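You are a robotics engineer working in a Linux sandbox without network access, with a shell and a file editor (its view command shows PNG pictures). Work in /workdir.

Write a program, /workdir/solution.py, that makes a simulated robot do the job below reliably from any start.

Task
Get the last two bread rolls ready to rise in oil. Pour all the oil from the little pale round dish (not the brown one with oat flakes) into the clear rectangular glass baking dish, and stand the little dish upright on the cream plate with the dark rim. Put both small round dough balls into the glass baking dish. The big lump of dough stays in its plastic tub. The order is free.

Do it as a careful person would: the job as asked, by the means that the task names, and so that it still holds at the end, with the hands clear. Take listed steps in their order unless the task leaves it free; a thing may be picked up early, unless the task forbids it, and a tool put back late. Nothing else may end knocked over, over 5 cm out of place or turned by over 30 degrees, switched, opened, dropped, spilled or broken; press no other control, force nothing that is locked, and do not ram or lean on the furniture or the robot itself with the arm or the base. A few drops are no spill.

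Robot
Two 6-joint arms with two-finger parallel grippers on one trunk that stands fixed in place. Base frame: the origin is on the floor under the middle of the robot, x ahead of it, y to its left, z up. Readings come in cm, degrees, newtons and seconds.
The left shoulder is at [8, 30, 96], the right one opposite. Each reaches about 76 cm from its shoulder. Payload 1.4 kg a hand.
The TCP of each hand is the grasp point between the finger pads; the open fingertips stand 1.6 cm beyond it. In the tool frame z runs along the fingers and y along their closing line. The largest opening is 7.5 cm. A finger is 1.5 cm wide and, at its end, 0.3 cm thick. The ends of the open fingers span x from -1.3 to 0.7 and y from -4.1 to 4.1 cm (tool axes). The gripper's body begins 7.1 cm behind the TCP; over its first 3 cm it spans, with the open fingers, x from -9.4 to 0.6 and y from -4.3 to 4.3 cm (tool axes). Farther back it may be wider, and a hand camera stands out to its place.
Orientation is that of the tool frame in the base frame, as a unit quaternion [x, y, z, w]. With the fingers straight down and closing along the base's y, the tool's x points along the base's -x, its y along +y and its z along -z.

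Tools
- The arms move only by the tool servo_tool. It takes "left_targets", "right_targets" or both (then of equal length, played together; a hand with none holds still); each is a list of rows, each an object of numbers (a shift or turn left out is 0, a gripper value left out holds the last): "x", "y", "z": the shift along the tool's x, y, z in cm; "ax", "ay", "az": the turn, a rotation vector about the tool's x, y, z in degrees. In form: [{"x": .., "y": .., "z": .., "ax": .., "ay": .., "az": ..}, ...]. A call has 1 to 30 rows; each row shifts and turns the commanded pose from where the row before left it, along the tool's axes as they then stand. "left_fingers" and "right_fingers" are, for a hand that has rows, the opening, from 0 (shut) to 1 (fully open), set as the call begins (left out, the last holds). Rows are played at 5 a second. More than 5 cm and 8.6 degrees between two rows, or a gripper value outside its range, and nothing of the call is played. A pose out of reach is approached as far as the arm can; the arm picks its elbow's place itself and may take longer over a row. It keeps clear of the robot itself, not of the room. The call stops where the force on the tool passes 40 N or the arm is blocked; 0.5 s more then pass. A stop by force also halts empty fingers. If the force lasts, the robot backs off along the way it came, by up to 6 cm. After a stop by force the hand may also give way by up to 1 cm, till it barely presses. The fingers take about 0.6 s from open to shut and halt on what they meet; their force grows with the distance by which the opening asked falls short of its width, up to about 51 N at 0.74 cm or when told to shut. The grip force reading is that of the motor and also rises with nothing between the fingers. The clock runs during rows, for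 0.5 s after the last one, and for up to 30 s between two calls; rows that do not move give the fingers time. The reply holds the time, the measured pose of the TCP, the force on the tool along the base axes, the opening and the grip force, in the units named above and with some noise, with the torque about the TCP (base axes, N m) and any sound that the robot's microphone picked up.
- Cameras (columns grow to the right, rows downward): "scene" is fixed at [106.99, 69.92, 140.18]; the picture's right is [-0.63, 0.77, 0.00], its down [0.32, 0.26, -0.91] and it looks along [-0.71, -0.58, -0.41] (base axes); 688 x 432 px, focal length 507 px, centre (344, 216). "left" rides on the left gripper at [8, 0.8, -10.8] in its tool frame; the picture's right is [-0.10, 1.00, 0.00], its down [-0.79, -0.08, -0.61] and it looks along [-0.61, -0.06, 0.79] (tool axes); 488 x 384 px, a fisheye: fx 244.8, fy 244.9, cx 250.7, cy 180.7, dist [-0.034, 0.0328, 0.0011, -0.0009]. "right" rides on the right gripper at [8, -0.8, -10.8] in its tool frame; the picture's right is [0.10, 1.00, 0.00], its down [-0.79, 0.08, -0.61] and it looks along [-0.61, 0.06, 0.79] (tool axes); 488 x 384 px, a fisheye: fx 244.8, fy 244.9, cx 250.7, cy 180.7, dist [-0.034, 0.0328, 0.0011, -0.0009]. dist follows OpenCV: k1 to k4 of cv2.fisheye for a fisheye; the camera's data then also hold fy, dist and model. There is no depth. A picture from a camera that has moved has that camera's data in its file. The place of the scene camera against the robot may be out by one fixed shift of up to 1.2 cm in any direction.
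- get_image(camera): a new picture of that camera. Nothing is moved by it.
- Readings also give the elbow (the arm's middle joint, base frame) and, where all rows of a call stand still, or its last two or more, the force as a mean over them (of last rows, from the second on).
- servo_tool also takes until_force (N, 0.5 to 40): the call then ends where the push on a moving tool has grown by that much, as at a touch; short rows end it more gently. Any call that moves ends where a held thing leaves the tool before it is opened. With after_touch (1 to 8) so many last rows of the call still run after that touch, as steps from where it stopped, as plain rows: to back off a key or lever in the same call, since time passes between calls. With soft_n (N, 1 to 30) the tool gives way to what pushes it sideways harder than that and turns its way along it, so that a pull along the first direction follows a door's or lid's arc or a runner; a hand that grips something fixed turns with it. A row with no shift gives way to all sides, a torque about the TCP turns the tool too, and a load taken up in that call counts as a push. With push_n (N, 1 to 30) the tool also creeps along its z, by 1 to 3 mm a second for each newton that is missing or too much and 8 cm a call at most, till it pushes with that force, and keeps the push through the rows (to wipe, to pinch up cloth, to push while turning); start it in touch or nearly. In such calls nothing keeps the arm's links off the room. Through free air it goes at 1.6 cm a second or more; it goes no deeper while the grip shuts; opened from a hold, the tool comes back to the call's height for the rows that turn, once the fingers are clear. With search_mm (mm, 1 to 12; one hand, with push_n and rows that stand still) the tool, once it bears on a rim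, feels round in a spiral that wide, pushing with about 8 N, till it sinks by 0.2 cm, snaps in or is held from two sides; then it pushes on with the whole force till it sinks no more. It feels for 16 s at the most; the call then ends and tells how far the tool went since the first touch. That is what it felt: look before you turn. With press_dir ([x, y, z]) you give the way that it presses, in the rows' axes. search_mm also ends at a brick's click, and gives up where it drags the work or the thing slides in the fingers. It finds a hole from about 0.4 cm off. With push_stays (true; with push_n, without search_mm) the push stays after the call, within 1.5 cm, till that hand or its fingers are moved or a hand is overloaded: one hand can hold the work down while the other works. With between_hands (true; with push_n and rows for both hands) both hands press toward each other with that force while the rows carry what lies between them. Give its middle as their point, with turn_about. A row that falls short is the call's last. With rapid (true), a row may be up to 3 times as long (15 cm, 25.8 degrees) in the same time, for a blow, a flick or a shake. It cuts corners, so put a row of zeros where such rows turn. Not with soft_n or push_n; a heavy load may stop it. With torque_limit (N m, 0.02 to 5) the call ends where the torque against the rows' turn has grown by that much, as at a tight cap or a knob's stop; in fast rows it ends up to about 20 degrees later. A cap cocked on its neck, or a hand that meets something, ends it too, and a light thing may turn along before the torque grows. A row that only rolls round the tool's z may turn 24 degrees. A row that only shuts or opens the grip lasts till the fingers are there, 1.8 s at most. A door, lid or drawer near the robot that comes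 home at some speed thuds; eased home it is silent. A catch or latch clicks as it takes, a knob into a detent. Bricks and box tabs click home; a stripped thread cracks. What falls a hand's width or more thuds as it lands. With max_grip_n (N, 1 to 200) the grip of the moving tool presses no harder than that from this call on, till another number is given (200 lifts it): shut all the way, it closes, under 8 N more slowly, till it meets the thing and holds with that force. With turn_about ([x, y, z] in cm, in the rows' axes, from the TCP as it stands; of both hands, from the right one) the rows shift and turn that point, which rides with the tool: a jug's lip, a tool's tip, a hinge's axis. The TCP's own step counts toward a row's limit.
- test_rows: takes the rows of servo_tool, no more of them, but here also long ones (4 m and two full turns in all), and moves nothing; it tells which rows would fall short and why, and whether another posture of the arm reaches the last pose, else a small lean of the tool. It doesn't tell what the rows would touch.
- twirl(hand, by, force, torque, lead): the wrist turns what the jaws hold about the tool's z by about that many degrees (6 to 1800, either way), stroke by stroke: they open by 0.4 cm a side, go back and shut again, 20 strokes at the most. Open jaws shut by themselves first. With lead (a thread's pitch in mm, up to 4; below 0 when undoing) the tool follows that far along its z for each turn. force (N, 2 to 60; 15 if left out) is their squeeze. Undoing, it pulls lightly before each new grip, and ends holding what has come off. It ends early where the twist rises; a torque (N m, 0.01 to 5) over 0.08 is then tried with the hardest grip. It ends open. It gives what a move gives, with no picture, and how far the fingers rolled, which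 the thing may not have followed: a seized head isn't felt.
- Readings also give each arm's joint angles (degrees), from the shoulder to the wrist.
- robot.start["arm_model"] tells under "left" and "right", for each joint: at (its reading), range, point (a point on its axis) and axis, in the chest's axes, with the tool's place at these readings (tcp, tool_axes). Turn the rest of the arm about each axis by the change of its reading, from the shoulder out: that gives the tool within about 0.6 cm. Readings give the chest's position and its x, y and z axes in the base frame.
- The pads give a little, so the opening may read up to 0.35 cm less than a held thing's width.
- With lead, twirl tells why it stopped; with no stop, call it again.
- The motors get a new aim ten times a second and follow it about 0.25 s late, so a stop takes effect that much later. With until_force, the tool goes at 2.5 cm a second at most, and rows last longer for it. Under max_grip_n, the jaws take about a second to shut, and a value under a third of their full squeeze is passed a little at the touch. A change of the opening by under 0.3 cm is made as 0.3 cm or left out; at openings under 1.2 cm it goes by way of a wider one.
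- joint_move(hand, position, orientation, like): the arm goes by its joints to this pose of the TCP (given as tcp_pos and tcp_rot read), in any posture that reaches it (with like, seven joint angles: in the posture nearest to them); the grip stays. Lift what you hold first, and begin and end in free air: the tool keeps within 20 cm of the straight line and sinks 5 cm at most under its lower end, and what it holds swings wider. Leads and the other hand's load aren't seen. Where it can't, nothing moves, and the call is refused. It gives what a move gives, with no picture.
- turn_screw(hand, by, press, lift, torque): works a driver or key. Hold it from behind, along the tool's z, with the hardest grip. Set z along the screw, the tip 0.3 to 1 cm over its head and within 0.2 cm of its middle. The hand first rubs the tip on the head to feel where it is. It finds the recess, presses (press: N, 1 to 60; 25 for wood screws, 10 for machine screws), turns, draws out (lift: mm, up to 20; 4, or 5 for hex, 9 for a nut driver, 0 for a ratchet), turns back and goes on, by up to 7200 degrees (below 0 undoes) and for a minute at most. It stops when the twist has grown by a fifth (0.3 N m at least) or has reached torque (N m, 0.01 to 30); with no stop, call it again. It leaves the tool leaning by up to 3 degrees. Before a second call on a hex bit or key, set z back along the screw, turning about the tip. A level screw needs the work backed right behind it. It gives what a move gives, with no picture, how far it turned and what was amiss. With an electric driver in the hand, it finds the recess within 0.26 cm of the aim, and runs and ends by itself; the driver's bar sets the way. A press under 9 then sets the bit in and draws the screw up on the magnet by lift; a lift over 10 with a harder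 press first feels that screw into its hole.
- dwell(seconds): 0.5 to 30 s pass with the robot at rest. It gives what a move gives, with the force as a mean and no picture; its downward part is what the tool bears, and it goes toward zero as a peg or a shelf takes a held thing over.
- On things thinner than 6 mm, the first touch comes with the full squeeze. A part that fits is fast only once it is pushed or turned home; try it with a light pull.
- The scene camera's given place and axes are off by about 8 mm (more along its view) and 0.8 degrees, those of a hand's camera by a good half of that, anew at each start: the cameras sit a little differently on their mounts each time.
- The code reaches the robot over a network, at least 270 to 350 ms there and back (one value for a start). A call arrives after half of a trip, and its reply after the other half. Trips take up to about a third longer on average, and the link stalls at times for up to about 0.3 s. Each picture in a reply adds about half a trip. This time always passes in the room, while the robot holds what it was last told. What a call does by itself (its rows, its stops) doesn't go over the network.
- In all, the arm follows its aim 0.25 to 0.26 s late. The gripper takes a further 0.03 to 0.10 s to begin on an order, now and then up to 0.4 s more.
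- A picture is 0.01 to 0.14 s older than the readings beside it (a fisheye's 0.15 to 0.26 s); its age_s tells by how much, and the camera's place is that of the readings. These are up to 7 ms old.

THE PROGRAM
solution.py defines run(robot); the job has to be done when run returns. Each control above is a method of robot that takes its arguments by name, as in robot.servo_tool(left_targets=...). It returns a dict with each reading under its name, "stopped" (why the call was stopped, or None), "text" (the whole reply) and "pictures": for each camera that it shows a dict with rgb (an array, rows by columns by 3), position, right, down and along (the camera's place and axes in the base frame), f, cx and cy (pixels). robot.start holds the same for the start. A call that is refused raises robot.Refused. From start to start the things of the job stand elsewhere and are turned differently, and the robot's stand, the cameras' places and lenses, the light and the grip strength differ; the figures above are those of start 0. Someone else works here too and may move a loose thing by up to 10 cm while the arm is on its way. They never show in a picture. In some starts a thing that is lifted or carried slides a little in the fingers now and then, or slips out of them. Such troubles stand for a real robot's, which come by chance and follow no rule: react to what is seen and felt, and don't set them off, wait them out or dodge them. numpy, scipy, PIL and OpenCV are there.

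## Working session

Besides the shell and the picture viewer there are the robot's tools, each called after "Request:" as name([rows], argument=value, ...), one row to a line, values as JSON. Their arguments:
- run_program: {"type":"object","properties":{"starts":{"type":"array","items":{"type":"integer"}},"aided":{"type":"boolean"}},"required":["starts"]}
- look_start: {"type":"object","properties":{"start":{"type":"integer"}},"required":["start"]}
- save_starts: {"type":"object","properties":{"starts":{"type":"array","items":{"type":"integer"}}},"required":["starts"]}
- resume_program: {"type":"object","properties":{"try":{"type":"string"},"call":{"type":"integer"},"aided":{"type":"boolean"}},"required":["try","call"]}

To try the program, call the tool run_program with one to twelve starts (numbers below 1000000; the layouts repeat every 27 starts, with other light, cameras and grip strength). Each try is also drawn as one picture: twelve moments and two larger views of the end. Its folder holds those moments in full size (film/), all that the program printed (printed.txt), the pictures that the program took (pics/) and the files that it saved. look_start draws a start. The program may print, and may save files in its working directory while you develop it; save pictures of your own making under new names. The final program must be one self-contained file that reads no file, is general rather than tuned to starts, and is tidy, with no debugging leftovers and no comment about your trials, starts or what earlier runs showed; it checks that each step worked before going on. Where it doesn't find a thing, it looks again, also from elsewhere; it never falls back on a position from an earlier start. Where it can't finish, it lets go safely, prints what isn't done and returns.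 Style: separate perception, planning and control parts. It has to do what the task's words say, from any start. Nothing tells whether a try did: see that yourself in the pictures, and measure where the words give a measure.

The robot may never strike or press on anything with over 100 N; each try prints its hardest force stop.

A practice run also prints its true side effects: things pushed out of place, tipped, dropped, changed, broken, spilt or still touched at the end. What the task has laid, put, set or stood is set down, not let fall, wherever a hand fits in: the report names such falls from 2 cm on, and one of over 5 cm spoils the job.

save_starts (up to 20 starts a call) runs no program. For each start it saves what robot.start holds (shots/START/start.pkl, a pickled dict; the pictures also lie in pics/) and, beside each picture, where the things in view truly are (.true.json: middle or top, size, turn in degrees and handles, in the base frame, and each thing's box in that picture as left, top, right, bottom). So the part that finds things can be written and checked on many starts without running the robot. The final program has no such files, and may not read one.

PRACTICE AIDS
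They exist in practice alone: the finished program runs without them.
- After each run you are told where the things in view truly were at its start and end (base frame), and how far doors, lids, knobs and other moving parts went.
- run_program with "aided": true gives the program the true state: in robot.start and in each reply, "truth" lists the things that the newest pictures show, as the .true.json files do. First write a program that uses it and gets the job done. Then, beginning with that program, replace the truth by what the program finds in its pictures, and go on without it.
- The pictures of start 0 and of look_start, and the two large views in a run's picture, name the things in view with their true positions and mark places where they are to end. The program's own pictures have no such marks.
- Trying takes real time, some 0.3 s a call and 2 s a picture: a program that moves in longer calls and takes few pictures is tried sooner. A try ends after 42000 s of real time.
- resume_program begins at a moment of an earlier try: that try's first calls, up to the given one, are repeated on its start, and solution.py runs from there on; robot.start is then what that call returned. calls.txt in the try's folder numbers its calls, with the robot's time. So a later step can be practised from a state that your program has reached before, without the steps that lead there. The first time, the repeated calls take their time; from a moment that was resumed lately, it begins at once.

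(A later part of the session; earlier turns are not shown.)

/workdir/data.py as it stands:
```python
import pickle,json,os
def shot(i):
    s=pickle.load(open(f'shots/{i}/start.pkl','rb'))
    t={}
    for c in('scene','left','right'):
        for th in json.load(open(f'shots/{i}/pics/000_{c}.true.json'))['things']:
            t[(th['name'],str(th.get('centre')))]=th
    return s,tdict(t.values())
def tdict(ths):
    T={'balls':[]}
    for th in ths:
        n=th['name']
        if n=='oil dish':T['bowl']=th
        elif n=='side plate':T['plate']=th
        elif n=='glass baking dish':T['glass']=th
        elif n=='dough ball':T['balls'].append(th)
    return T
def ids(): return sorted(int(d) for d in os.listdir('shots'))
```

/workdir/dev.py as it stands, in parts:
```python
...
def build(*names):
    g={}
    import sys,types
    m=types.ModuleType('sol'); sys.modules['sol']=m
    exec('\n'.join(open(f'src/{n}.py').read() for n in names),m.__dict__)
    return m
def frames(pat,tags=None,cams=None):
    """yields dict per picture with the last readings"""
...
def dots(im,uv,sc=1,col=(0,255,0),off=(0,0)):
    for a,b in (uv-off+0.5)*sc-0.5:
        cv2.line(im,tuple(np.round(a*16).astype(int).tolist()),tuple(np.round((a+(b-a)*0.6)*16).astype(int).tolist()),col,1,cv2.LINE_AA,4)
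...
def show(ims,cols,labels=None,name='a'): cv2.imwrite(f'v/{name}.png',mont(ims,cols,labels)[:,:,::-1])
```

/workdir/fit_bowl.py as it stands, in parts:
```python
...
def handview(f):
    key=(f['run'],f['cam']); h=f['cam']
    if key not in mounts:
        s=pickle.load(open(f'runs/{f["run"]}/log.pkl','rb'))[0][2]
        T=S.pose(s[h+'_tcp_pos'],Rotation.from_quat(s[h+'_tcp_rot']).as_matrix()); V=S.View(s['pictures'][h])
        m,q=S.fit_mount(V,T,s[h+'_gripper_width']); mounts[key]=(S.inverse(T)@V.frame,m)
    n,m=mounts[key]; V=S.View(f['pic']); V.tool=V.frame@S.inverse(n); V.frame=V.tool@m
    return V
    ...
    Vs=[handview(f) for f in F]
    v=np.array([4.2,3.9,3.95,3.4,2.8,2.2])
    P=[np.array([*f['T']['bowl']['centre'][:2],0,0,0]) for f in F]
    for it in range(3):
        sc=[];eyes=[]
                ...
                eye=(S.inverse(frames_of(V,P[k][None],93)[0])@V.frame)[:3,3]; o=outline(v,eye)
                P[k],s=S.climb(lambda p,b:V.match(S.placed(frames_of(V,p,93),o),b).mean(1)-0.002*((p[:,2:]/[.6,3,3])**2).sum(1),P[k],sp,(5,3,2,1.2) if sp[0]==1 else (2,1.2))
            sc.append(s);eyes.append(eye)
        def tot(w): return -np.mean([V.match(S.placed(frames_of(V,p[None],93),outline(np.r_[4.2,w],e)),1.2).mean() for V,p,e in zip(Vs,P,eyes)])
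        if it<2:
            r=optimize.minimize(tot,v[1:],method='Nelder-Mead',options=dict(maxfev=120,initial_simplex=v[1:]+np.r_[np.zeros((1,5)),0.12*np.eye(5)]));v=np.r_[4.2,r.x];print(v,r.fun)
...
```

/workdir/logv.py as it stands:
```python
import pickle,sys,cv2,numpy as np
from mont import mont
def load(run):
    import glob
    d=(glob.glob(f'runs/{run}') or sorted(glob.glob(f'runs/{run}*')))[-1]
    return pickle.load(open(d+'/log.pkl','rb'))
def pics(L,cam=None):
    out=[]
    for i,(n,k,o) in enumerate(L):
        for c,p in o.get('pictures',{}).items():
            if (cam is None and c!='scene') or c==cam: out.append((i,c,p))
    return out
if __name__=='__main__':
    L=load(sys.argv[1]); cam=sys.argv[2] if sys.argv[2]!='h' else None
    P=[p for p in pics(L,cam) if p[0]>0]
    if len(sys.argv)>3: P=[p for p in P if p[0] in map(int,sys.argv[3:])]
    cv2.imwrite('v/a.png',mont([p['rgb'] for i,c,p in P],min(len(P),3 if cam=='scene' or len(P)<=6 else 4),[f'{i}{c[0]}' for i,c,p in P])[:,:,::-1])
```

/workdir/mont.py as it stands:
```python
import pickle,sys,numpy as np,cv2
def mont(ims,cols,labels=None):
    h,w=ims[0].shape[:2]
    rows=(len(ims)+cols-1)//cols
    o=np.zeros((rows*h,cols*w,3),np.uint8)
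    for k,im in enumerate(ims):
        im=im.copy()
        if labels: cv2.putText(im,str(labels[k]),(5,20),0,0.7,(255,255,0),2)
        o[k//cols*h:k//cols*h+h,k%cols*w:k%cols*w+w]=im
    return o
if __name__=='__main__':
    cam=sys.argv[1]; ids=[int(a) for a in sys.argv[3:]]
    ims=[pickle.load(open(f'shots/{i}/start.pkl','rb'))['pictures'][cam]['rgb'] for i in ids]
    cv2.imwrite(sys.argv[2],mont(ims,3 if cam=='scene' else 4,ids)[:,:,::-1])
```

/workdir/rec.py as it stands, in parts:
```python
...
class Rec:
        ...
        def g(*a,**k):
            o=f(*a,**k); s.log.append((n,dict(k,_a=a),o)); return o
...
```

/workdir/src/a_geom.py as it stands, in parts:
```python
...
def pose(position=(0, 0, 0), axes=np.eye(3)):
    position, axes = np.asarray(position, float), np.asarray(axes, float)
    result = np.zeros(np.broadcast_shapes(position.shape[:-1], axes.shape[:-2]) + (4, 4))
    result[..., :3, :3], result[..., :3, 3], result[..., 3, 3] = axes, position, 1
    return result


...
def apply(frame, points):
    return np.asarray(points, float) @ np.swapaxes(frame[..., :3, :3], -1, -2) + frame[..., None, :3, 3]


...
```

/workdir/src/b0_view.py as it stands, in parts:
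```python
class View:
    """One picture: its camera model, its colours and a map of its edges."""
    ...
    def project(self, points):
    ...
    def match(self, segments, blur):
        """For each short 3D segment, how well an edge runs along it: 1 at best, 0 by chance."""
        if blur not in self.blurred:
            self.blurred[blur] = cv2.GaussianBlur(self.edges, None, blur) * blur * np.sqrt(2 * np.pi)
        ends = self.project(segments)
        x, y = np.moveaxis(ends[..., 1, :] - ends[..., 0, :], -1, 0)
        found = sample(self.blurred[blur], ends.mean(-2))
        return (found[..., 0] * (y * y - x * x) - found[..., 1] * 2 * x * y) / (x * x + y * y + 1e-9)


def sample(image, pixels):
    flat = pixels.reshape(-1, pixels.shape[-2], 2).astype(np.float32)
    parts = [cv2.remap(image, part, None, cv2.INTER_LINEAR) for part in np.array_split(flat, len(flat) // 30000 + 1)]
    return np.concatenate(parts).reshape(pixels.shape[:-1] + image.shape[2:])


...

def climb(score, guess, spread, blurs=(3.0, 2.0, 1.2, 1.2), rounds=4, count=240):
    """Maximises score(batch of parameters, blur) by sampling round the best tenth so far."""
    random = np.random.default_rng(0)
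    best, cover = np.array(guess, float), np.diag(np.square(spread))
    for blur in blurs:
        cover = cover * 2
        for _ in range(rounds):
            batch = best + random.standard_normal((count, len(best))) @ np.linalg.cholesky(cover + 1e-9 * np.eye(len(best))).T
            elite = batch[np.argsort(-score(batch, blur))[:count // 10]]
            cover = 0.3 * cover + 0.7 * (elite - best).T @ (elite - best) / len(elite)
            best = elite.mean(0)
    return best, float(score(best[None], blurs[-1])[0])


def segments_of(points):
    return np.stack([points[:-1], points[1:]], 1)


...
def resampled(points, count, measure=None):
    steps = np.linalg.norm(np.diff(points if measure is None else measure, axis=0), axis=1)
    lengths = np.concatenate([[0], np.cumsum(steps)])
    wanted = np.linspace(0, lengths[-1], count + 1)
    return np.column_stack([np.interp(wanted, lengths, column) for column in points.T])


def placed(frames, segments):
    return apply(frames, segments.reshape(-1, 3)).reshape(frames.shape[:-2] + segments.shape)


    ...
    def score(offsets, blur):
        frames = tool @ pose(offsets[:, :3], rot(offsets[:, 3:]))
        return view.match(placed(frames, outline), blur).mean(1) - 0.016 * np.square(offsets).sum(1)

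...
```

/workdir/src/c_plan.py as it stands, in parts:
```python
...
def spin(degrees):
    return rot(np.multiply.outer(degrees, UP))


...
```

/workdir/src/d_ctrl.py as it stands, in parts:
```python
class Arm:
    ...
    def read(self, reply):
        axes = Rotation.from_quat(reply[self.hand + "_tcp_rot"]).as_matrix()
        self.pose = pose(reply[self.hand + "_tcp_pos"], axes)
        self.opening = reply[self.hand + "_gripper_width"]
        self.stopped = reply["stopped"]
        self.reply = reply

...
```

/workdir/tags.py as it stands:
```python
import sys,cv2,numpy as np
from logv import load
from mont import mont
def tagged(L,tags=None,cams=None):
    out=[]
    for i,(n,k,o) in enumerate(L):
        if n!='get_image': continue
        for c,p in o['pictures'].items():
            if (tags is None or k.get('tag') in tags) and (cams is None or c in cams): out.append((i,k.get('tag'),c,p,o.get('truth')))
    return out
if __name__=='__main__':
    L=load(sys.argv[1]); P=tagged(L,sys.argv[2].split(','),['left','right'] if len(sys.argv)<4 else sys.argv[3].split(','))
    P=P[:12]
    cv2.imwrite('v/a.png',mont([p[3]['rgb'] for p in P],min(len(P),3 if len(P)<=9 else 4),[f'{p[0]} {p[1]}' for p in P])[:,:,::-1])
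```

View /workdir/v/a.png

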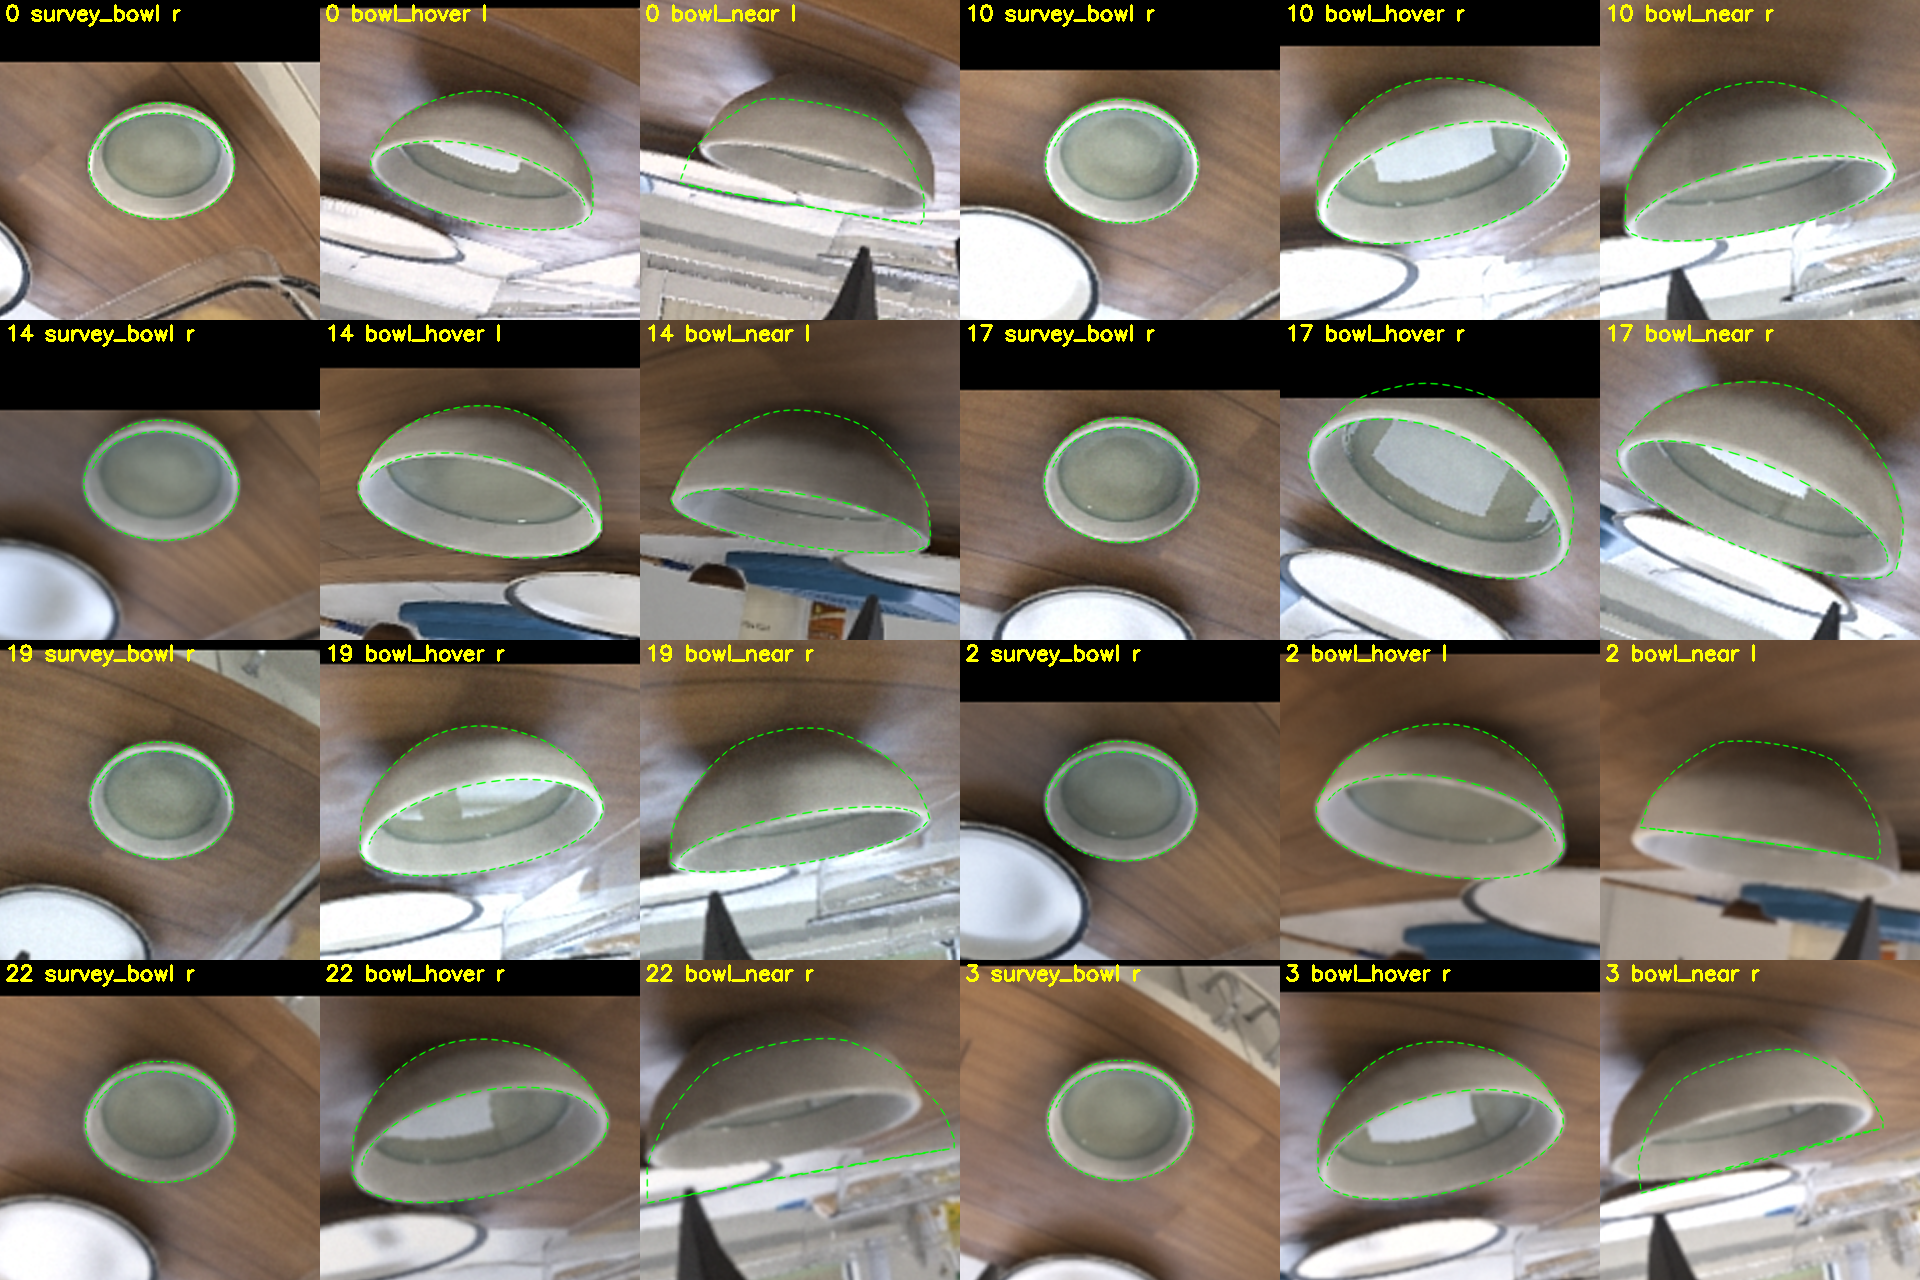

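```bash
cd /workdir && python3 - <<'E'
s=open('src/b0_view.py').read()
a=s.index('def climb('); b=s.index('def segments_of')
s=s[:a]+'''def climb(score, guess, spread, blurs=(3.0, 2.0, 1.2), count=120, rounds=14):
    """Maximises score(batch of parameters, blur) by differential evolution, from coarse to fine."""
    random = np.random.default_rng(0)
    crowd = np.vstack([guess, guess + spread * random.standard_normal((count - 1, len(guess)))])
    for blur in blurs:
        values = score(crowd, blur)
        for _ in range(rounds):
            leaders = crowd[random.choice(np.argsort(-values)[:count // 6], count)]
            first, second = crowd[random.integers(count, size=(2, count))]
            trials = crowd + random.uniform(0.3, 0.9, (count, 1)) * (leaders - crowd + first - second)
            results = score(trials, blur)
            better = results > values
            crowd[better], values[better] = trials[better], results[better]
    return crowd[np.argmax(values)], float(values.max())


'''+s[b:]
s=s.replace('''            self.blurred[blur] = cv2.GaussianBlur(self.edges, None, blur) * blur * np.sqrt(2 * np.pi)
''','''            edges = cv2.GaussianBlur(self.edges, None, blur) * np.float32(blur * np.sqrt(2 * np.pi))
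            self.blurred[blur] = edges / np.maximum(1, np.linalg.norm(edges, axis=-1, keepdims=True))
''')
open('src/b0_view.py','w').write(s)
E
sed -i 's/(5,3,2,1.2) if/(3,2,1.2) if/; s/for it in range(3)/for it in (0,2)/; s/v=np.array(\[4.2,3.9,3.95,3.4,2.8,2.2\])/v=np.array([4.2,3.9,4.0,3.35,2.72,2.22])/; s/if it<2:/if 0:/' fit_bowl.py; time python3 fit_bowl.py | grep -v survey
python3 - <<'E'
from dev import *
import fit_bowl as fb
S=fb.S
ims=[];lab=[]
for f in frames('007*',['survey_glass'],['left']):
    V=fb.handview(f); g=f['T']['glass']; yaw=(g['yaw']+90)%180-90
    x,y=np.meshgrid(np.arange(-24,24,0.1),np.arange(16,-16,-0.1))
    im=S.sample(V.rgb,V.project(S.apply(S.pose([*g['centre'][:2],95.5],S.spin(yaw)),np.dstack([x,y,0*x]))))
    for k in range(-20,21,5): cv2.circle(im,(240+k*10,160),1,(0,255,0)); cv2.circle(im,(240,160+k*10),1,(0,255,0))
    ims.append(im);lab.append(f['name'])
for i in (0,1,2,3):
    s,T=shot(i); V=S.View(s['pictures']['scene']); g=T['glass']; yaw=(g['yaw']+90)%180-90
    im=S.sample(V.rgb,V.project(S.apply(S.pose([*g['centre'][:2],95.5],S.spin(yaw)),np.dstack([x,y,0*x]))));ims.append(im);lab.append(i)
show(ims,4,lab)
E
```

```text
0 bowl_hover l         0.80 read-err [ 0.88  1.33 -0.85] corrected [0.92 1.24] dz,tilt [-0.77  0.96  0.48]
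0 bowl_near l          0.62 read-err [0.51 0.8  0.19] corrected [0.86 1.02] dz,tilt [ 0.49 -4.97  8.06]
10 bowl_hover r        0.85 read-err [ 0.31 -0.01  0.01] corrected [ 0.02 -0.  ] dz,tilt [ 0.02 -0.05 -2.93]
10 bowl_near r         0.74 read-err [0.11 0.18 0.06] corrected [0.06 0.13] dz,tilt [-0.05  1.31 -1.21]
14 bowl_hover l        0.88 read-err [ 0.12  0.14 -0.2 ] corrected [0.19 0.41] dz,tilt [-0.44 -2.63  0.72]
14 bowl_near l         0.67 read-err [ 0.05  0.07 -0.19] corrected [0.14 0.17] dz,tilt [-0.39 -2.3   2.23]
17 bowl_hover r        0.77 read-err [ 0.02  0.12 -0.05] corrected [-0.07  0.04] dz,tilt [-0.05  0.76 -0.85]
17 bowl_near r         0.79 read-err [-0.02 -0.14 -0.04] corrected [-0.04 -0.18] dz,tilt [ 0.    0.97 -0.5 ]
19 bowl_hover r        0.81 read-err [0.08 0.14 0.51] corrected [ 0.03 -0.05] dz,tilt [ 0.33  1.85 -0.55]
19 bowl_near r         0.70 read-err [0.06 0.24 0.41] corrected [0.01 0.14] dz,tilt [ 0.2   2.41 -1.13]
2 bowl_hover l         0.77 read-err [ 0.16 -0.59  1.02] corrected [0.08 0.03] dz,tilt [ 0.45 -6.14 -0.85]
2 bowl_near l          0.58 read-err [-0.1  -0.46  1.04] corrected [-0.11 -0.26] dz,tilt [ 0.59 -5.3  -0.27]
22 bowl_hover r        0.80 read-err [0.1  0.01 0.41] corrected [-0.08 -0.17] dz,tilt [ 0.27  1.88 -1.77]
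22 bowl_near r         0.64 read-err [-0.03  0.2   0.35] corrected [-0.09  0.13] dz,tilt [ 0.22  1.8  -1.39]
3 bowl_hover r         0.79 read-err [ 0.33 -0.04  0.11] corrected [ 0.14 -0.11] dz,tilt [ 0.05  0.73 -1.98]
3 bowl_near r          0.69 read-err [0.23 0.12 0.09] corrected [0.13 0.1 ] dz,tilt [ 0.07  0.43 -1.98]
real	0m12.011s
user	0m11.388s
sys	0m0.542s
```

View /workdir/v/a.png

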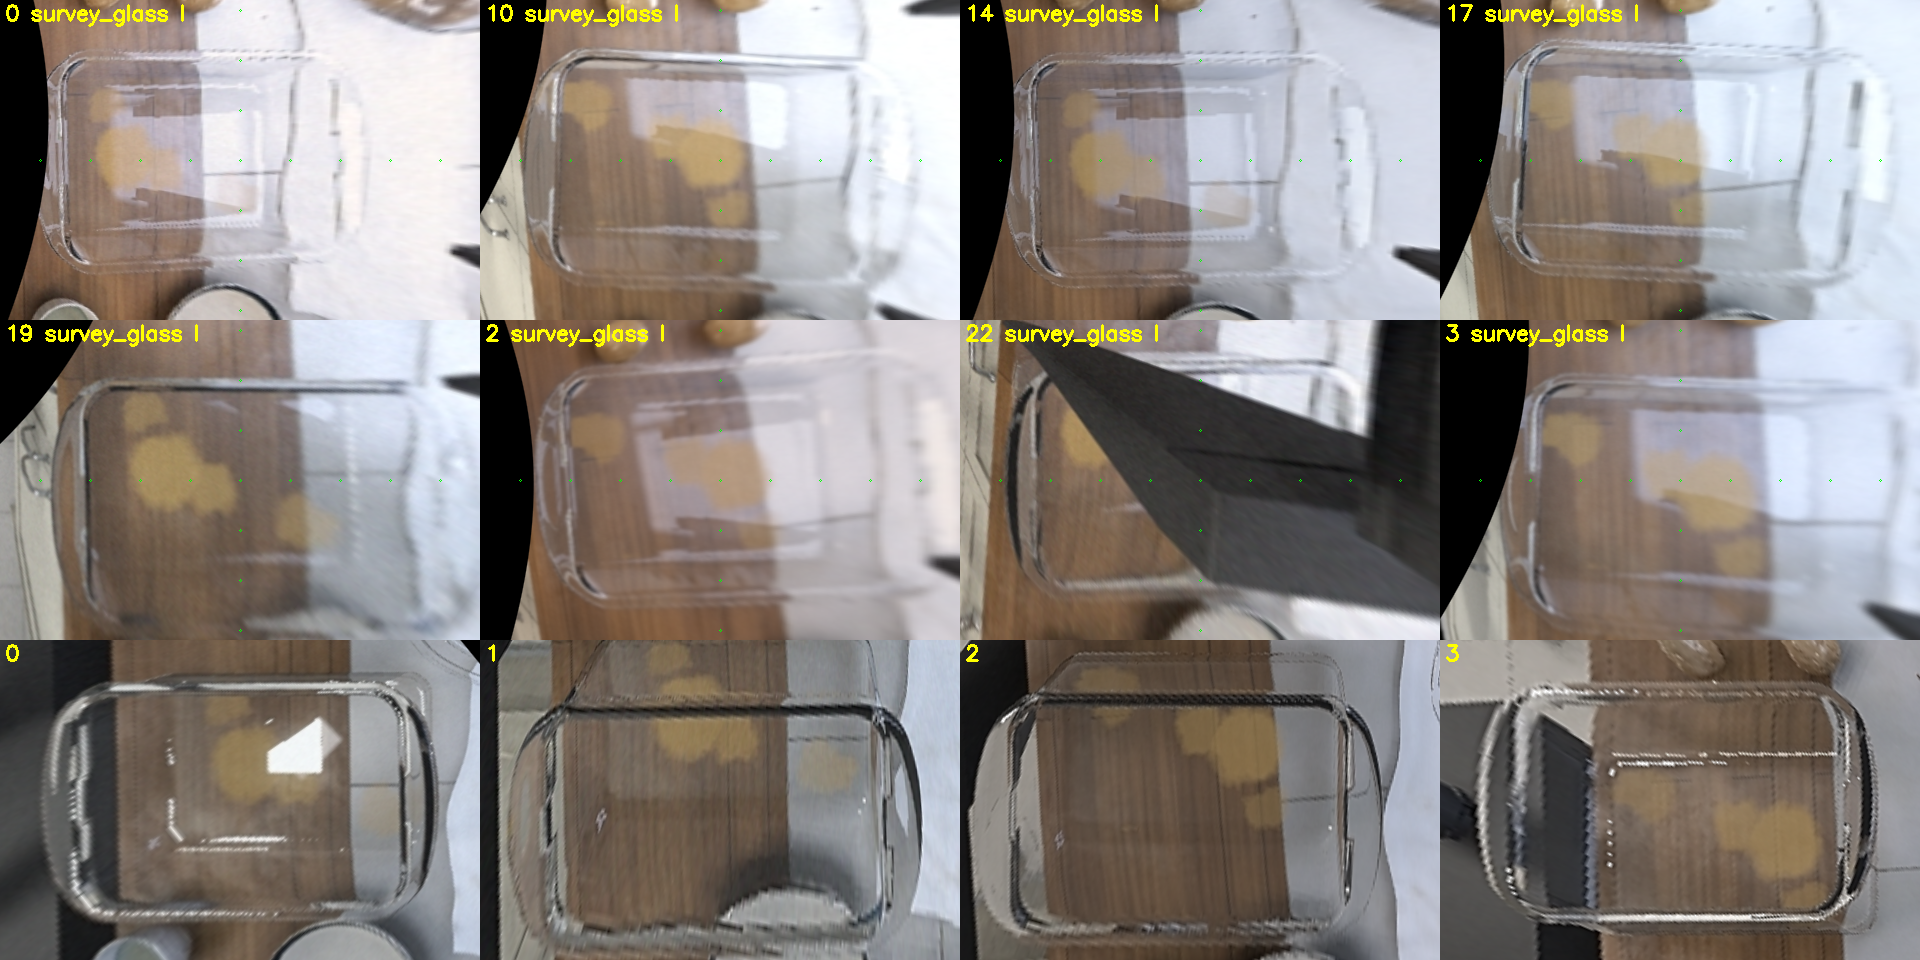

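```bash
cd /workdir && cat > fit_glass.py <<'E'
from dev import *
S=build('a_geom','c_plan','b0_view')
def rbox(a,b,r,n):
    c=[S.spin(np.linspace(0,90,8)+90*k)[:,:2,0]*r+np.array([a-r,b-r])*s for k,s in enumerate([(1,1),(-1,1),(-1,-1),(1,-1)])]
    p=np.concatenate(c+[c[0][:1]]); return S.segments_of(S.resampled(np.c_[p,np.zeros(len(p))],n))
def handle(tip,x0,y0,n):
    y=np.linspace(-y0,y0,n+1); p=np.c_[tip-(tip-x0)*(y/y0)**2,y,0*y]; s=S.segments_of(p); return np.concatenate([s,s*[-1,1,1]])
O=np.concatenate([rbox(16.3,11.2,4,72),handle(19.7,17.3,9,10)])
acc=[];res=[];accp=[]
x,y=np.meshgrid(np.arange(-22,22,0.05),np.arange(14,-14,-0.05))
for i in range(40):
    s,T=shot(i); V=S.View(s['pictures']['scene']); g=T['glass']; t=np.array([*g['centre'][:2],(g['yaw']+90)%180-90])
    def fr(p): return S.pose(np.c_[p[:,:2],95.3+p[:,3]],S.spin(p[:,2]))
    p,m=S.climb(lambda p,b:V.match(S.placed(fr(p),O),b).mean(1)-0.003*p[:,3]**2,np.r_[t,0],[1.5,1.5,1.5,1],(3,2,1.5))
    res.append([*(p[:3]-t),p[3],m])
    e=np.linalg.norm(V.edges,axis=-1)
    acc.append(S.sample(e,V.project(S.apply(fr(p[None])[0],np.dstack([x,y,0*x])))))
    t=np.array(T['plate']['centre'][:2]); OP=np.concatenate([S.arc(8.9,0),S.arc(8.3,0)])
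    def fr(p): return S.pose(np.c_[p[:,:2],91.8+p[:,2]])
    p,m=S.climb(lambda p,b:V.match(S.placed(fr(p),OP),b).mean(1)-0.003*p[:,2]**2,np.r_[t,0],[1.5,1.5,1],(3,2,1.2))
    res[-1]+=[*(p[:2]-t),p[2],m]
    accp.append(S.sample(V.lab[...,0],V.project(S.apply(fr(p[None])[0],np.dstack([x,y,0*x])))))
res=np.array(res);print(res[:14]);print(res.mean(0),res.std(0),res.min(0))
a=np.mean(acc,0); a=(a+a[::-1]+a[:,::-1]+a[::-1,::-1])/4; a=np.dstack([a/a.max()*255]*3).astype(np.uint8).copy()
for k in range(0,22): cv2.circle(a,(440+k*20,280),1,(0,255,0)); cv2.circle(a,(440,280+k*20),1,(0,255,0))
dots(a,(O[...,:2]*[20,-20]+[440,280])[O[:,0,1]>0],1,(255,0,0))
b=np.mean(accp,0); print([(r,round(float(b[np.abs(np.hypot(x,y)-r)<0.05].mean()))) for r in np.round(np.arange(7,10,0.2),1).tolist()])
show([a,np.dstack([b*2.5]*3).astype(np.uint8)],2)
E
time python3 fit_glass.py
```

```text
[[-0.53 -0.3   1.71 -0.08  0.83 -0.72 -1.34 -1.08  0.85]
 [-0.39  0.48 -0.49  1.32  0.78 -0.17 -4.78  0.02  0.62]
 [-1.43  0.68  0.08  1.88  0.77 -2.15 -0.95  0.79  0.88]
 [ 1.16 -1.11  1.27  1.44  0.79 -1.02 -0.05 -0.51  0.9 ]
 [ 0.69  0.46 -0.9   2.44  0.83 -0.91  0.19  1.6   0.8 ]
 [ 1.18 -2.08  2.88  1.13  0.8   0.73 -3.87  0.46  0.82]
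 [ 1.3   1.31 -0.    0.88  0.82  0.97  0.34  0.    0.72]
 [ 1.89 -0.94  0.32  0.57  0.94 -0.07 -1.26 -0.91  0.88]
 [ 0.26 -2.23 -1.    1.09  0.85 -1.29  0.88 -0.97  0.88]
 [ 0.95  1.12 -0.61 -0.65  0.82 -0.13  2.3  -1.72  0.85]
 [-0.6  -0.    0.18  0.51  0.9  -2.03 -0.49 -1.27  0.88]
 [ 1.36  0.78 -0.11  1.21  0.92 -0.92 -0.13 -0.05  0.87]
 [-1.09  0.99  0.21  0.62  0.85 -2.34 -0.4  -0.78  0.9 ]
 [-0.81 -2.48  2.59  1.64  0.82 -1.95 -0.52 -0.26  0.89]]
[ 0.22  0.01  0.31  0.69  0.83 -0.97 -0.54 -0.54  0.85] [1.03 1.24 1.14 0.86 0.07 1.06 1.4  0.89 0.05] [-1.72 -3.36 -1.77 -0.94  0.56 -2.99 -4.78 -2.44  0.62]
[(7.0, 65), (7.2, 65), (7.4, 65), (7.6, 65), (7.8, 64), (8.0, 60), (8.2, 44), (8.4, 25), (8.6, 24), (8.8, 30), (9.0, 30), (9.2, 29), (9.4, 33), (9.6, 34), (9.8, 35)]
real	0m16.300s
user	0m15.692s
sys	0m0.770s
```

View /workdir/v/a.png

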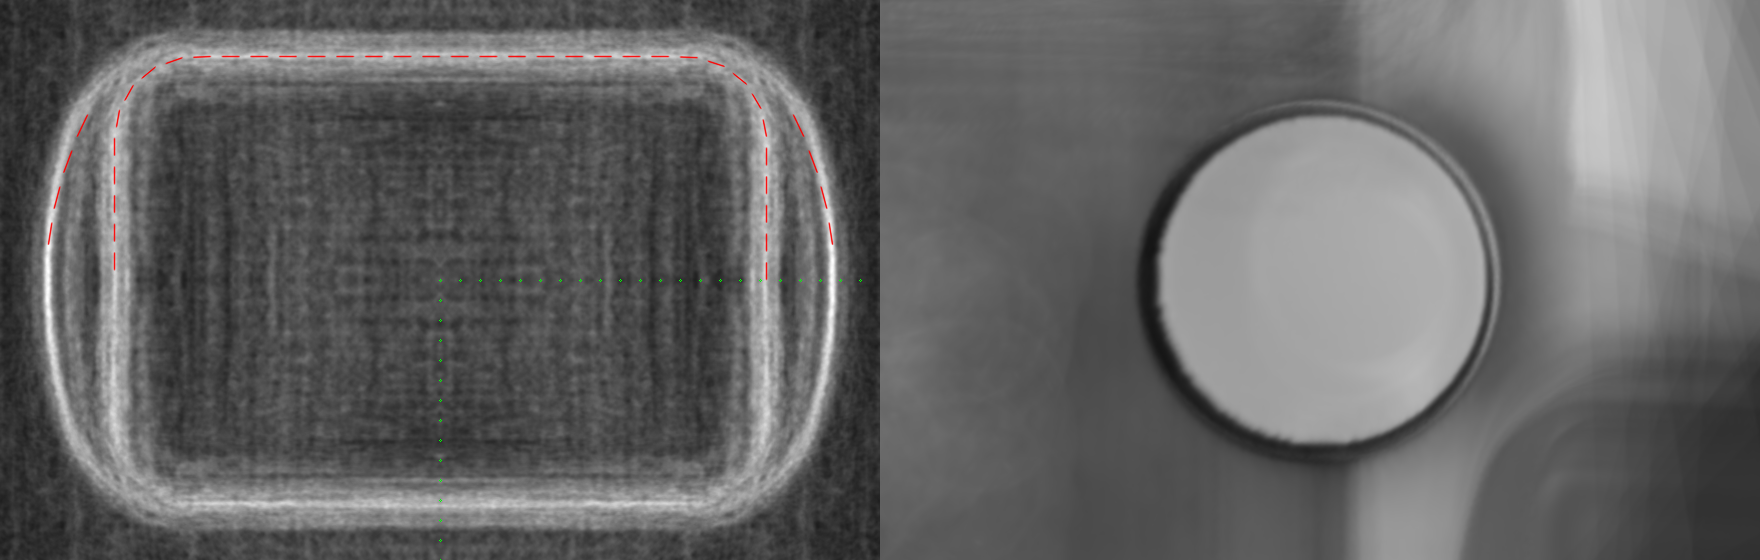

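```bash
cd /workdir && python3 - <<'E'
from dev import *
ims=[];lab=[]
for f in frames('007_start3',['ball_hover','ball_near','ball_at','ball_lifted','ball_over','ball_down','survey_after'],['left']):
    ims.append(f['pic']['rgb'][0:300,60:440]);lab.append(f['name'])
show(ims[:15],5,lab)
E
grep -n -A14 'ball pick' runs/007_start3/dbg.txt | cut -c1-170 | sed -n 16,32p
```

```text
--
65:ball pick [ 0. 20.  0.] room 3.2 lift 0.3 margin 25.1
66-  left t=124.6 aim [ 55.78  41.07 101.24] lag [ 0.05 -0.36  0.68] [ 0.02 -1.32 -0.79] open 6.60 F [-12.2, -2.9, -6.1] 
67-TRUTH ball_hover bowl [56.8, -4.9, 91.9] 0 balls [[55.9, 41.1, 91.5], [41.6, 21.1, 92.0]] glass [46.2 20.5 -3. ] plate [57. -5.]
68-  left t=126.7 aim [55.78 41.07 96.74] lag [ 0.45 -0.11  0.26] [ 0.24 -1.31 -0.51] open 6.60 F [5.3, 1.8, 2.6] 
69-TRUTH ball_near bowl [56.8, -4.9, 91.9] 0 balls [[55.9, 41.1, 91.5], [41.6, 21.1, 92.0]] glass [46.2 20.5 -3. ] plate [57. -5.]
70-  left t=129.4 aim [55.33 41.19 92.28] lag [ 0.24 -0.11 -0.08] [-0.08 -0.34 -0.6 ] open 6.59 F [13.8, 3.2, 5.0] 
71-TRUTH ball_at bowl [56.8, -4.9, 91.9] 0 balls [[55.9, 41.1, 91.5], [41.6, 21.1, 92.0]] glass [46.2 20.5 -3. ] plate [57. -5.]
72-  left t=136.5 aim [55.33 41.19 92.28] lag [0.17 0.02 0.12] [ 0.35 -0.52 -0.31] open 4.04 F [-2.9, -1.1, 0.4] 
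73-  left t=138.9 aim [ 55.78  41.07 100.24] lag [-0.06  0.08  0.16] [ 0.09 -0.27 -0.03] open 4.04 F [-6.9, -1.4, -4.2] 
74-TRUTH ball_lifted bowl [56.8, -4.9, 91.9] 0 balls [[55.9, 40.7, 91.6], [41.6, 21.1, 92.0]] glass [46.2 20.5 -3. ] plate [57. -5.]
75-ball place [48.54 17.37 92.4 ] room 3.1 lift 0.0 margin 36.6 tipped 1
76-  left t=143.0 aim [ 48.24  17.67 100.39] lag [ 0.18  0.19 -0.41] [0.24 0.3  0.21] open 4.04 F [0.3, 0.4, -1.2] 
77-TRUTH ball_over bowl [56.8, -4.9, 91.9] 0 balls [[55.9, 40.7, 91.6], [41.6, 21.1, 92.0]] glass [46.2 20.5 -3. ] plate [57. -5.]
78-  left t=146.2 aim [48.24 17.67 92.89] lag [-0.09  0.07 -0.05] [0.29 0.54 0.11] open 4.03 F [4.0, -1.7, 3.2] 
79-TRUTH ball_down bowl [56.8, -4.9, 91.9] 0 balls [[55.9, 40.7, 91.6], [41.6, 21.1, 92.0]] glass [46.2 20.5 -3. ] plate [57. -5.]
--
```

View /workdir/v/a.png

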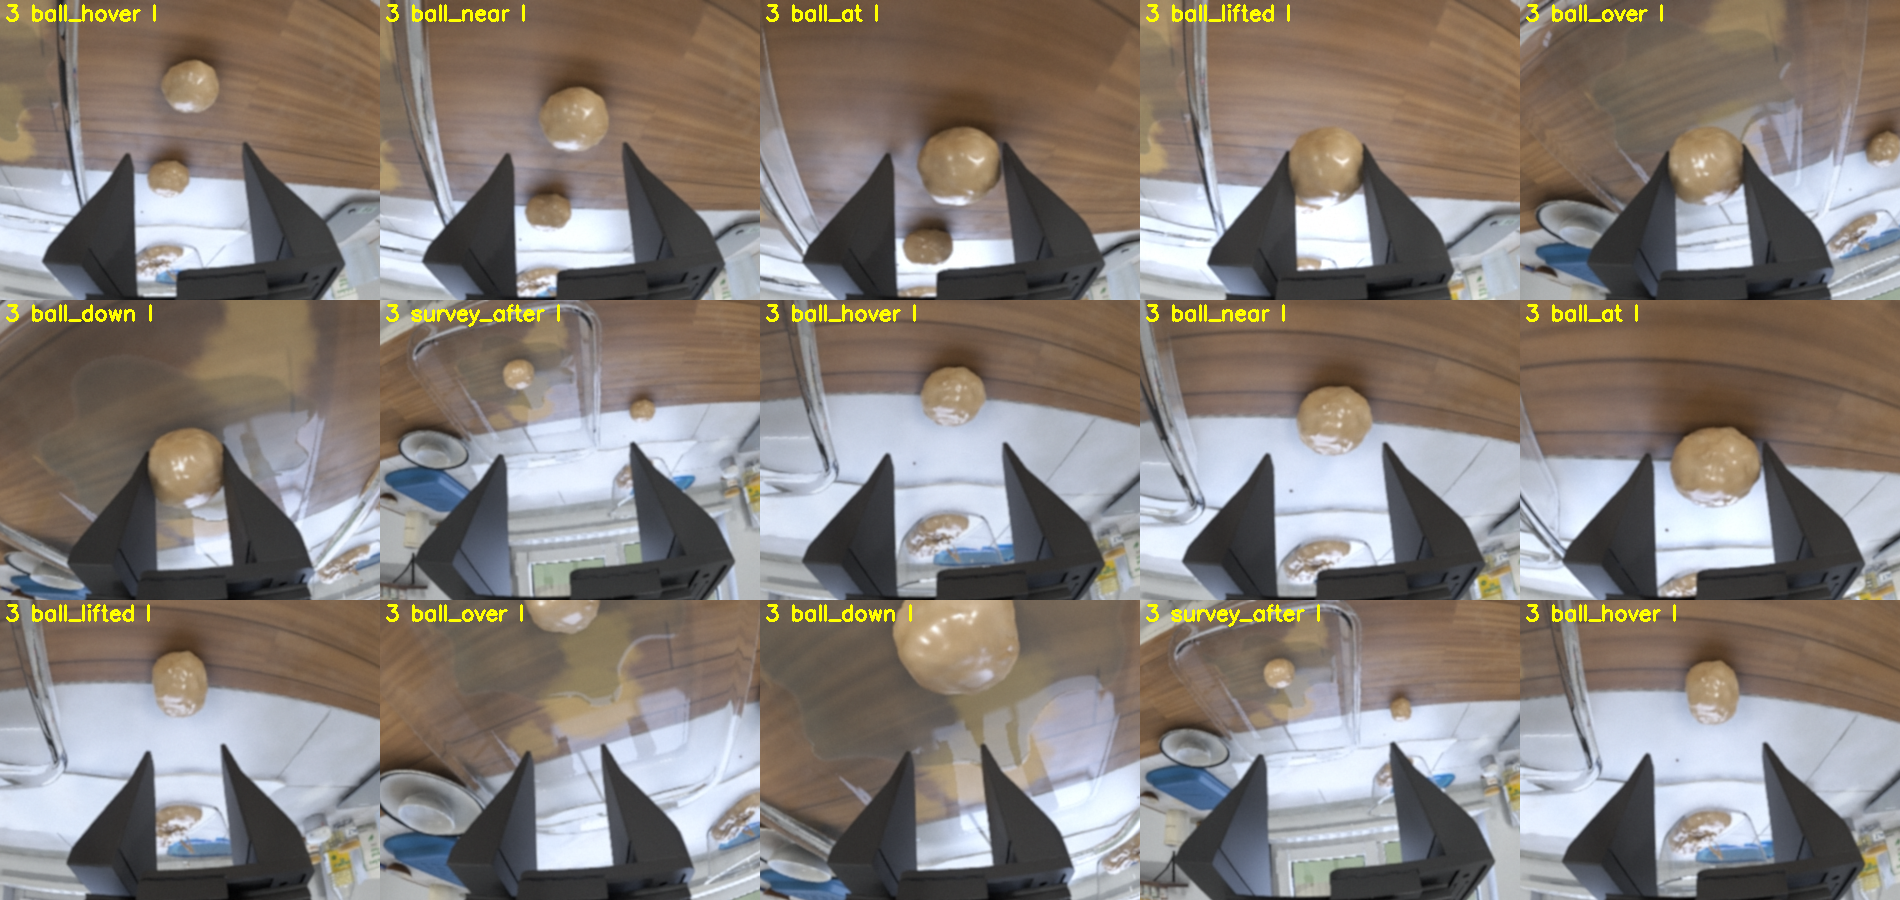

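```bash
cd /workdir && python3 - <<'E'
from dev import *
for d in sorted(glob.glob('runs/007*')):
    L=pickle.load(open(d+'/log.pkl','rb')); last=None; line=''
    for n,k,o in L:
        if n=='servo_tool': last=o
        if n=='get_image' and k.get('tag') in('ball_at','ball_lifted','ball_over','ball_down'):
            b=[t['centre'] for t in o['truth'] if t['name']=='dough ball']; p=np.array(last['left_tcp_pos'])
            c=min(b,key=lambda c:np.linalg.norm(c-p)) if b else None
            if k['tag']=='ball_at': line='%-14s ball %s'%(d[5:],c)
            else: line+=' | %s F%.1f w%.2f d%s'%(k['tag'][5:8],last['left_grasp_force'],last['left_gripper_width'],np.round(c-p,1) if c else None)
            if k['tag']=='ball_down': print(line)
        if n=='servo_tool' and abs(k.get('left_fingers',0)-4/7.5)<1e-3: line+=' grip F%.1f w%.2f'%(o['left_grasp_force'],o['left_gripper_width'])
L=pickle.load(open('runs/007_start3/log.pkl','rb'))
for n,k,o in L:
    if n=='get_image' and k.get('tag')=='ball_lifted': print([t for t in o['truth'] if t['name']=='dough ball'])
E
sed -n 1,200p runs/007_start3/calls.txt | sed -n 66,80p | cut -c1-160
```

```text
007_start0     ball [43.0, 50.9, 91.5] grip F0.2 w4.02 | lif F0.2 w4.02 d[-0.3  0.6 -1.1] | ove F0.2 w4.02 d[-0.3  0.1 -1.2] | dow F0.8 w4.02 d[-0.2  0.1 -1.2]
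007_start0     ball [55.9, 51.0, 91.5] grip F1.5 w4.02 | lif F0.9 w4.02 d[-0.3  0.7 -0.4] | ove F0.0 w4.02 d[ 4.   6.7 -7.1] | dow F0.1 w4.02 d[ 4.   6.8 -0.3]
007_start10    ball [53.0, 30.9, 91.5] grip F0.5 w4.03 | lif F0.8 w4.03 d[ 0.2  0.2 -0.9] | ove F0.4 w4.03 d[ 0.1 -0.1 -0.9] | dow F0.9 w4.03 d[ 0.1 -0.1 -0.7]
007_start10    ball [65.9, 31.1, 91.5] grip F0.9 w4.03 | lif F1.0 w4.03 d[ 0.1 -0.3 -0.6] | ove F0.1 w4.03 d[ 0.1 -0.  -0.4] | dow F1.0 w4.03 d[-0.  -0.1 -0.4]
007_start14    ball [48.0, 50.9, 91.5] grip F0.5 w3.97 | lif F0.3 w3.97 d[ 0.   0.3 -0.7] | ove F1.0 w3.97 d[ 0.2  0.  -0.6] | dow F0.3 w3.97 d[ 0.1 -0.1 -0.5]
007_start14    ball [60.9, 51.1, 91.5] grip F1.6 w4.00 | lif F0.5 w3.98 d[ 0.1  0.1 -0.5] | ove F0.9 w3.98 d[-0.   0.1 -0.8] | dow F0.7 w3.99 d[-0.   0.1 -0.3]
007_start17    ball [58.0, 35.9, 91.5] grip F0.1 w4.01 | lif F0.6 w4.01 d[ 0.6  0.2 -1.4] | ove F0.1 w4.01 d[ 0.6 -0.  -1.6] | dow F0.2 w4.01 d[ 0.5  0.1 -1.3]
007_start17    ball [70.9, 36.1, 91.5] grip F0.4 w4.03 | lif F0.8 w4.01 d[ 0.7 -0.4 -1.1] | ove F1.0 w4.01 d[ 0.7  0.1 -1.2] | dow F1.0 w4.01 d[ 0.6  0.2 -1. ]
007_start19    ball [48.0, 25.9, 91.5] grip F0.5 w4.00 | lif F0.2 w4.00 d[ 0.2  0.  -0.9] | ove F1.2 w4.00 d[ 0.5  0.4 -0.9] | dow F0.1 w4.00 d[ 0.4  0.4 -0.7]
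007_start19    ball [60.9, 26.1, 91.5] grip F1.7 w4.03 | lif F0.7 w4.00 d[ 0.1 -0.1 -0.9] | ove F1.2 w4.00 d[ 0.4  0.4 -0.8] | dow F0.7 w4.00 d[ 0.6  0.3 -0.7]
007_start2     ball [48.0, 45.9, 91.5] grip F1.2 w4.00 | lif F0.5 w4.00 d[ 0.   0.2 -1. ] | ove F0.9 w4.00 d[ 0.5  0.3 -0.9] | dow F0.5 w4.00 d[ 0.5  0.2 -0.7]
007_start2     ball [60.9, 46.1, 91.5] grip F1.1 w4.02 | lif F1.2 w4.00 d[ 0.5 -0.6 -1.3] | ove F0.2 w4.00 d[ 0.1  0.1 -1.3] | dow F0.9 w4.00 d[ 0.   0.1 -1.1]
007_start22    ball [48.0, 40.9, 91.5] grip F0.7 w4.03 | lif F0.4 w4.03 d[ 0.2  0.1 -0.8] | ove F0.5 w4.03 d[ 0.2 -0.2 -1. ] | dow F0.5 w4.03 d[ 0.2 -0.2 -0.9]
007_start22    ball [60.9, 41.1, 91.5] grip F1.0 w4.03 | lif F0.1 w3.99 d[ 3.9 -0.7 -9.1] | ove F0.1 w3.99 d[-13.7  -4.2  -8.8] | dow F0.0 w3.99 d[-13.7  -4.4  -1.1]
007_start22    ball [63.6, 40.6, 91.6] grip F1.0 w4.03 | lif F1.0 w4.03 d[ 0.7 -0.6 -1.3] | ove F0.0 w3.99 d[-0.2  0.2 -8.3] | dow F0.0 w3.99 d[-0.6  0.3 -1.8]
007_start3     ball [43.0, 40.9, 91.5] grip F0.7 w4.00 | lif F0.7 w4.00 d[ 0.3 -0.5 -1. ] | ove F0.8 w4.00 d[ 0.5  0.3 -1. ] | dow F0.5 w4.00 d[ 0.5  0.4 -0.8]
007_start3     ball [55.9, 41.1, 91.5] grip F0.0 w4.04 | lif F0.0 w4.04 d[ 0.2 -0.4 -8.8] | ove F0.1 w4.04 d[-6.8  3.2 -8. ] | dow F0.0 w4.03 d[-6.5  3.4 -0.8]
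007_start3     ball [55.9, 40.7, 91.6] grip F0.7 w4.00 | lif F0.1 w4.00 d[-0.2 -0.7 -9. ] | ove F0.1 w4.00 d[-9.3  0.9 -8.6] | dow F0.1 w4.00 d[-9.3  1.  -0.8]
007_start3     ball [55.7, 39.8, 91.6] grip F0.6 w4.00 | lif F0.1 w4.00 d[ 0.2 -0.5 -8.8] | ove F0.1 w4.00 d[-9.2  0.7 -8.4] | dow F0.1 w3.99 d[-9.2  0.7 -0.9]
007_start3     ball [55.8, 39.3, 91.6] grip F0.3 w4.00 | lif F0.0 w3.99 d[-0.  -1.6 -9. ] | ove F0.0 w3.99 d[-9.5  0.7 -8.2] | dow F0.0 w3.99 d[-9.5  0.8 -0.9]
[{'name': 'dough ball', 'centre': [55.9, 41.1, 91.5], 'corners': [[58.4, 39.9, 91.3], [57.9, 42.6, 90.7], [54.1, 42.8, 91.7], [54.9, 38.7, 91.1]], 'top_z': 93.4}, {'name': 'dough ball', 'centre': [43.0, 40.1, 98.4], 'corners': [[45.0, 39.3, 98.1], [44.2, 42.1, 97.9], [40.7, 41.1, 98.2], [41.6, 38.3, 98.1]], 'top_z': 100.3}]
[{'name': 'dough ball', 'centre': [55.9, 40.7, 91.6], 'corners': [[58.5, 39.7, 91.3], [57.5, 42.7, 91.1], [53.5, 41.5, 91.3], [54.1, 38.9, 90.6]], 'top_z': 93.5}, {'name': 'dough ball', 'centre': [41.6, 21.1, 92.0], 'corners': [[43.7, 22.1, 91.6], [40.3, 23.1, 91.7], [39.6, 20.2, 91.6], [42.9, 19.3, 91.8]], 'top_z': 93.8}]
[{'name': 'dough ball', 'centre': [55.7, 39.8, 91.6], 'corners': [[58.3, 38.8, 91.3], [57.3, 41.8, 91.1], [53.3, 40.5, 91.3], [53.9, 37.9, 90.6]], 'top_z': 93.5}, {'name': 'dough ball', 'centre': [41.6, 21.1, 92.0], 'corners': [[43.7, 22.1, 91.6], [40.3, 23.1, 91.7], [39.6, 20.2, 91.6], [42.9, 19.3, 91.8]], 'top_z': 93.8}]
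[{'name': 'dough ball', 'centre': [55.8, 39.3, 91.6], 'corners': [[58.4, 38.3, 91.3], [57.4, 41.3, 91.1], [53.4, 40.1, 91.3], [53.9, 37.5, 90.6]], 'top_z': 93.5}, {'name': 'dough ball', 'centre': [41.6, 21.1, 92.0], 'corners': [[43.7, 22.1, 91.6], [40.3, 23.1, 91.7], [39.6, 20.2, 91.6], [42.9, 19.3, 91.8]], 'top_z': 93.8}]
[{'name': 'dough ball', 'centre': [55.5, 37.7, 91.6], 'corners': [[58.1, 38.6, 90.8], [53.5, 39.2, 91.3], [53.2, 36.5, 90.6], [57.7, 36.0, 91.3]], 'top_z': 93.5}, {'name': 'dough ball', 'centre': [41.6, 21.1, 92.0], 'corners': [[43.7, 22.1, 91.6], [40.3, 23.1, 91.7], [39.6, 20.2, 91.6], [42.9, 19.3, 91.8]], 'top_z': 93.8}]
66 119.7 s get_image
67 120.3 s get_image
68 124.6 s servo_tool
69 125.0 s get_image
70 126.7 s servo_tool
71 127.0 s get_image
72 129.4 s servo_tool
73 129.8 s get_image
74 136.5 s servo_tool
75 138.9 s servo_tool
76 139.3 s get_image
77 143.0 s servo_tool
78 143.3 s get_image
79 146.2 s servo_tool
80 146.5 s get_image
```

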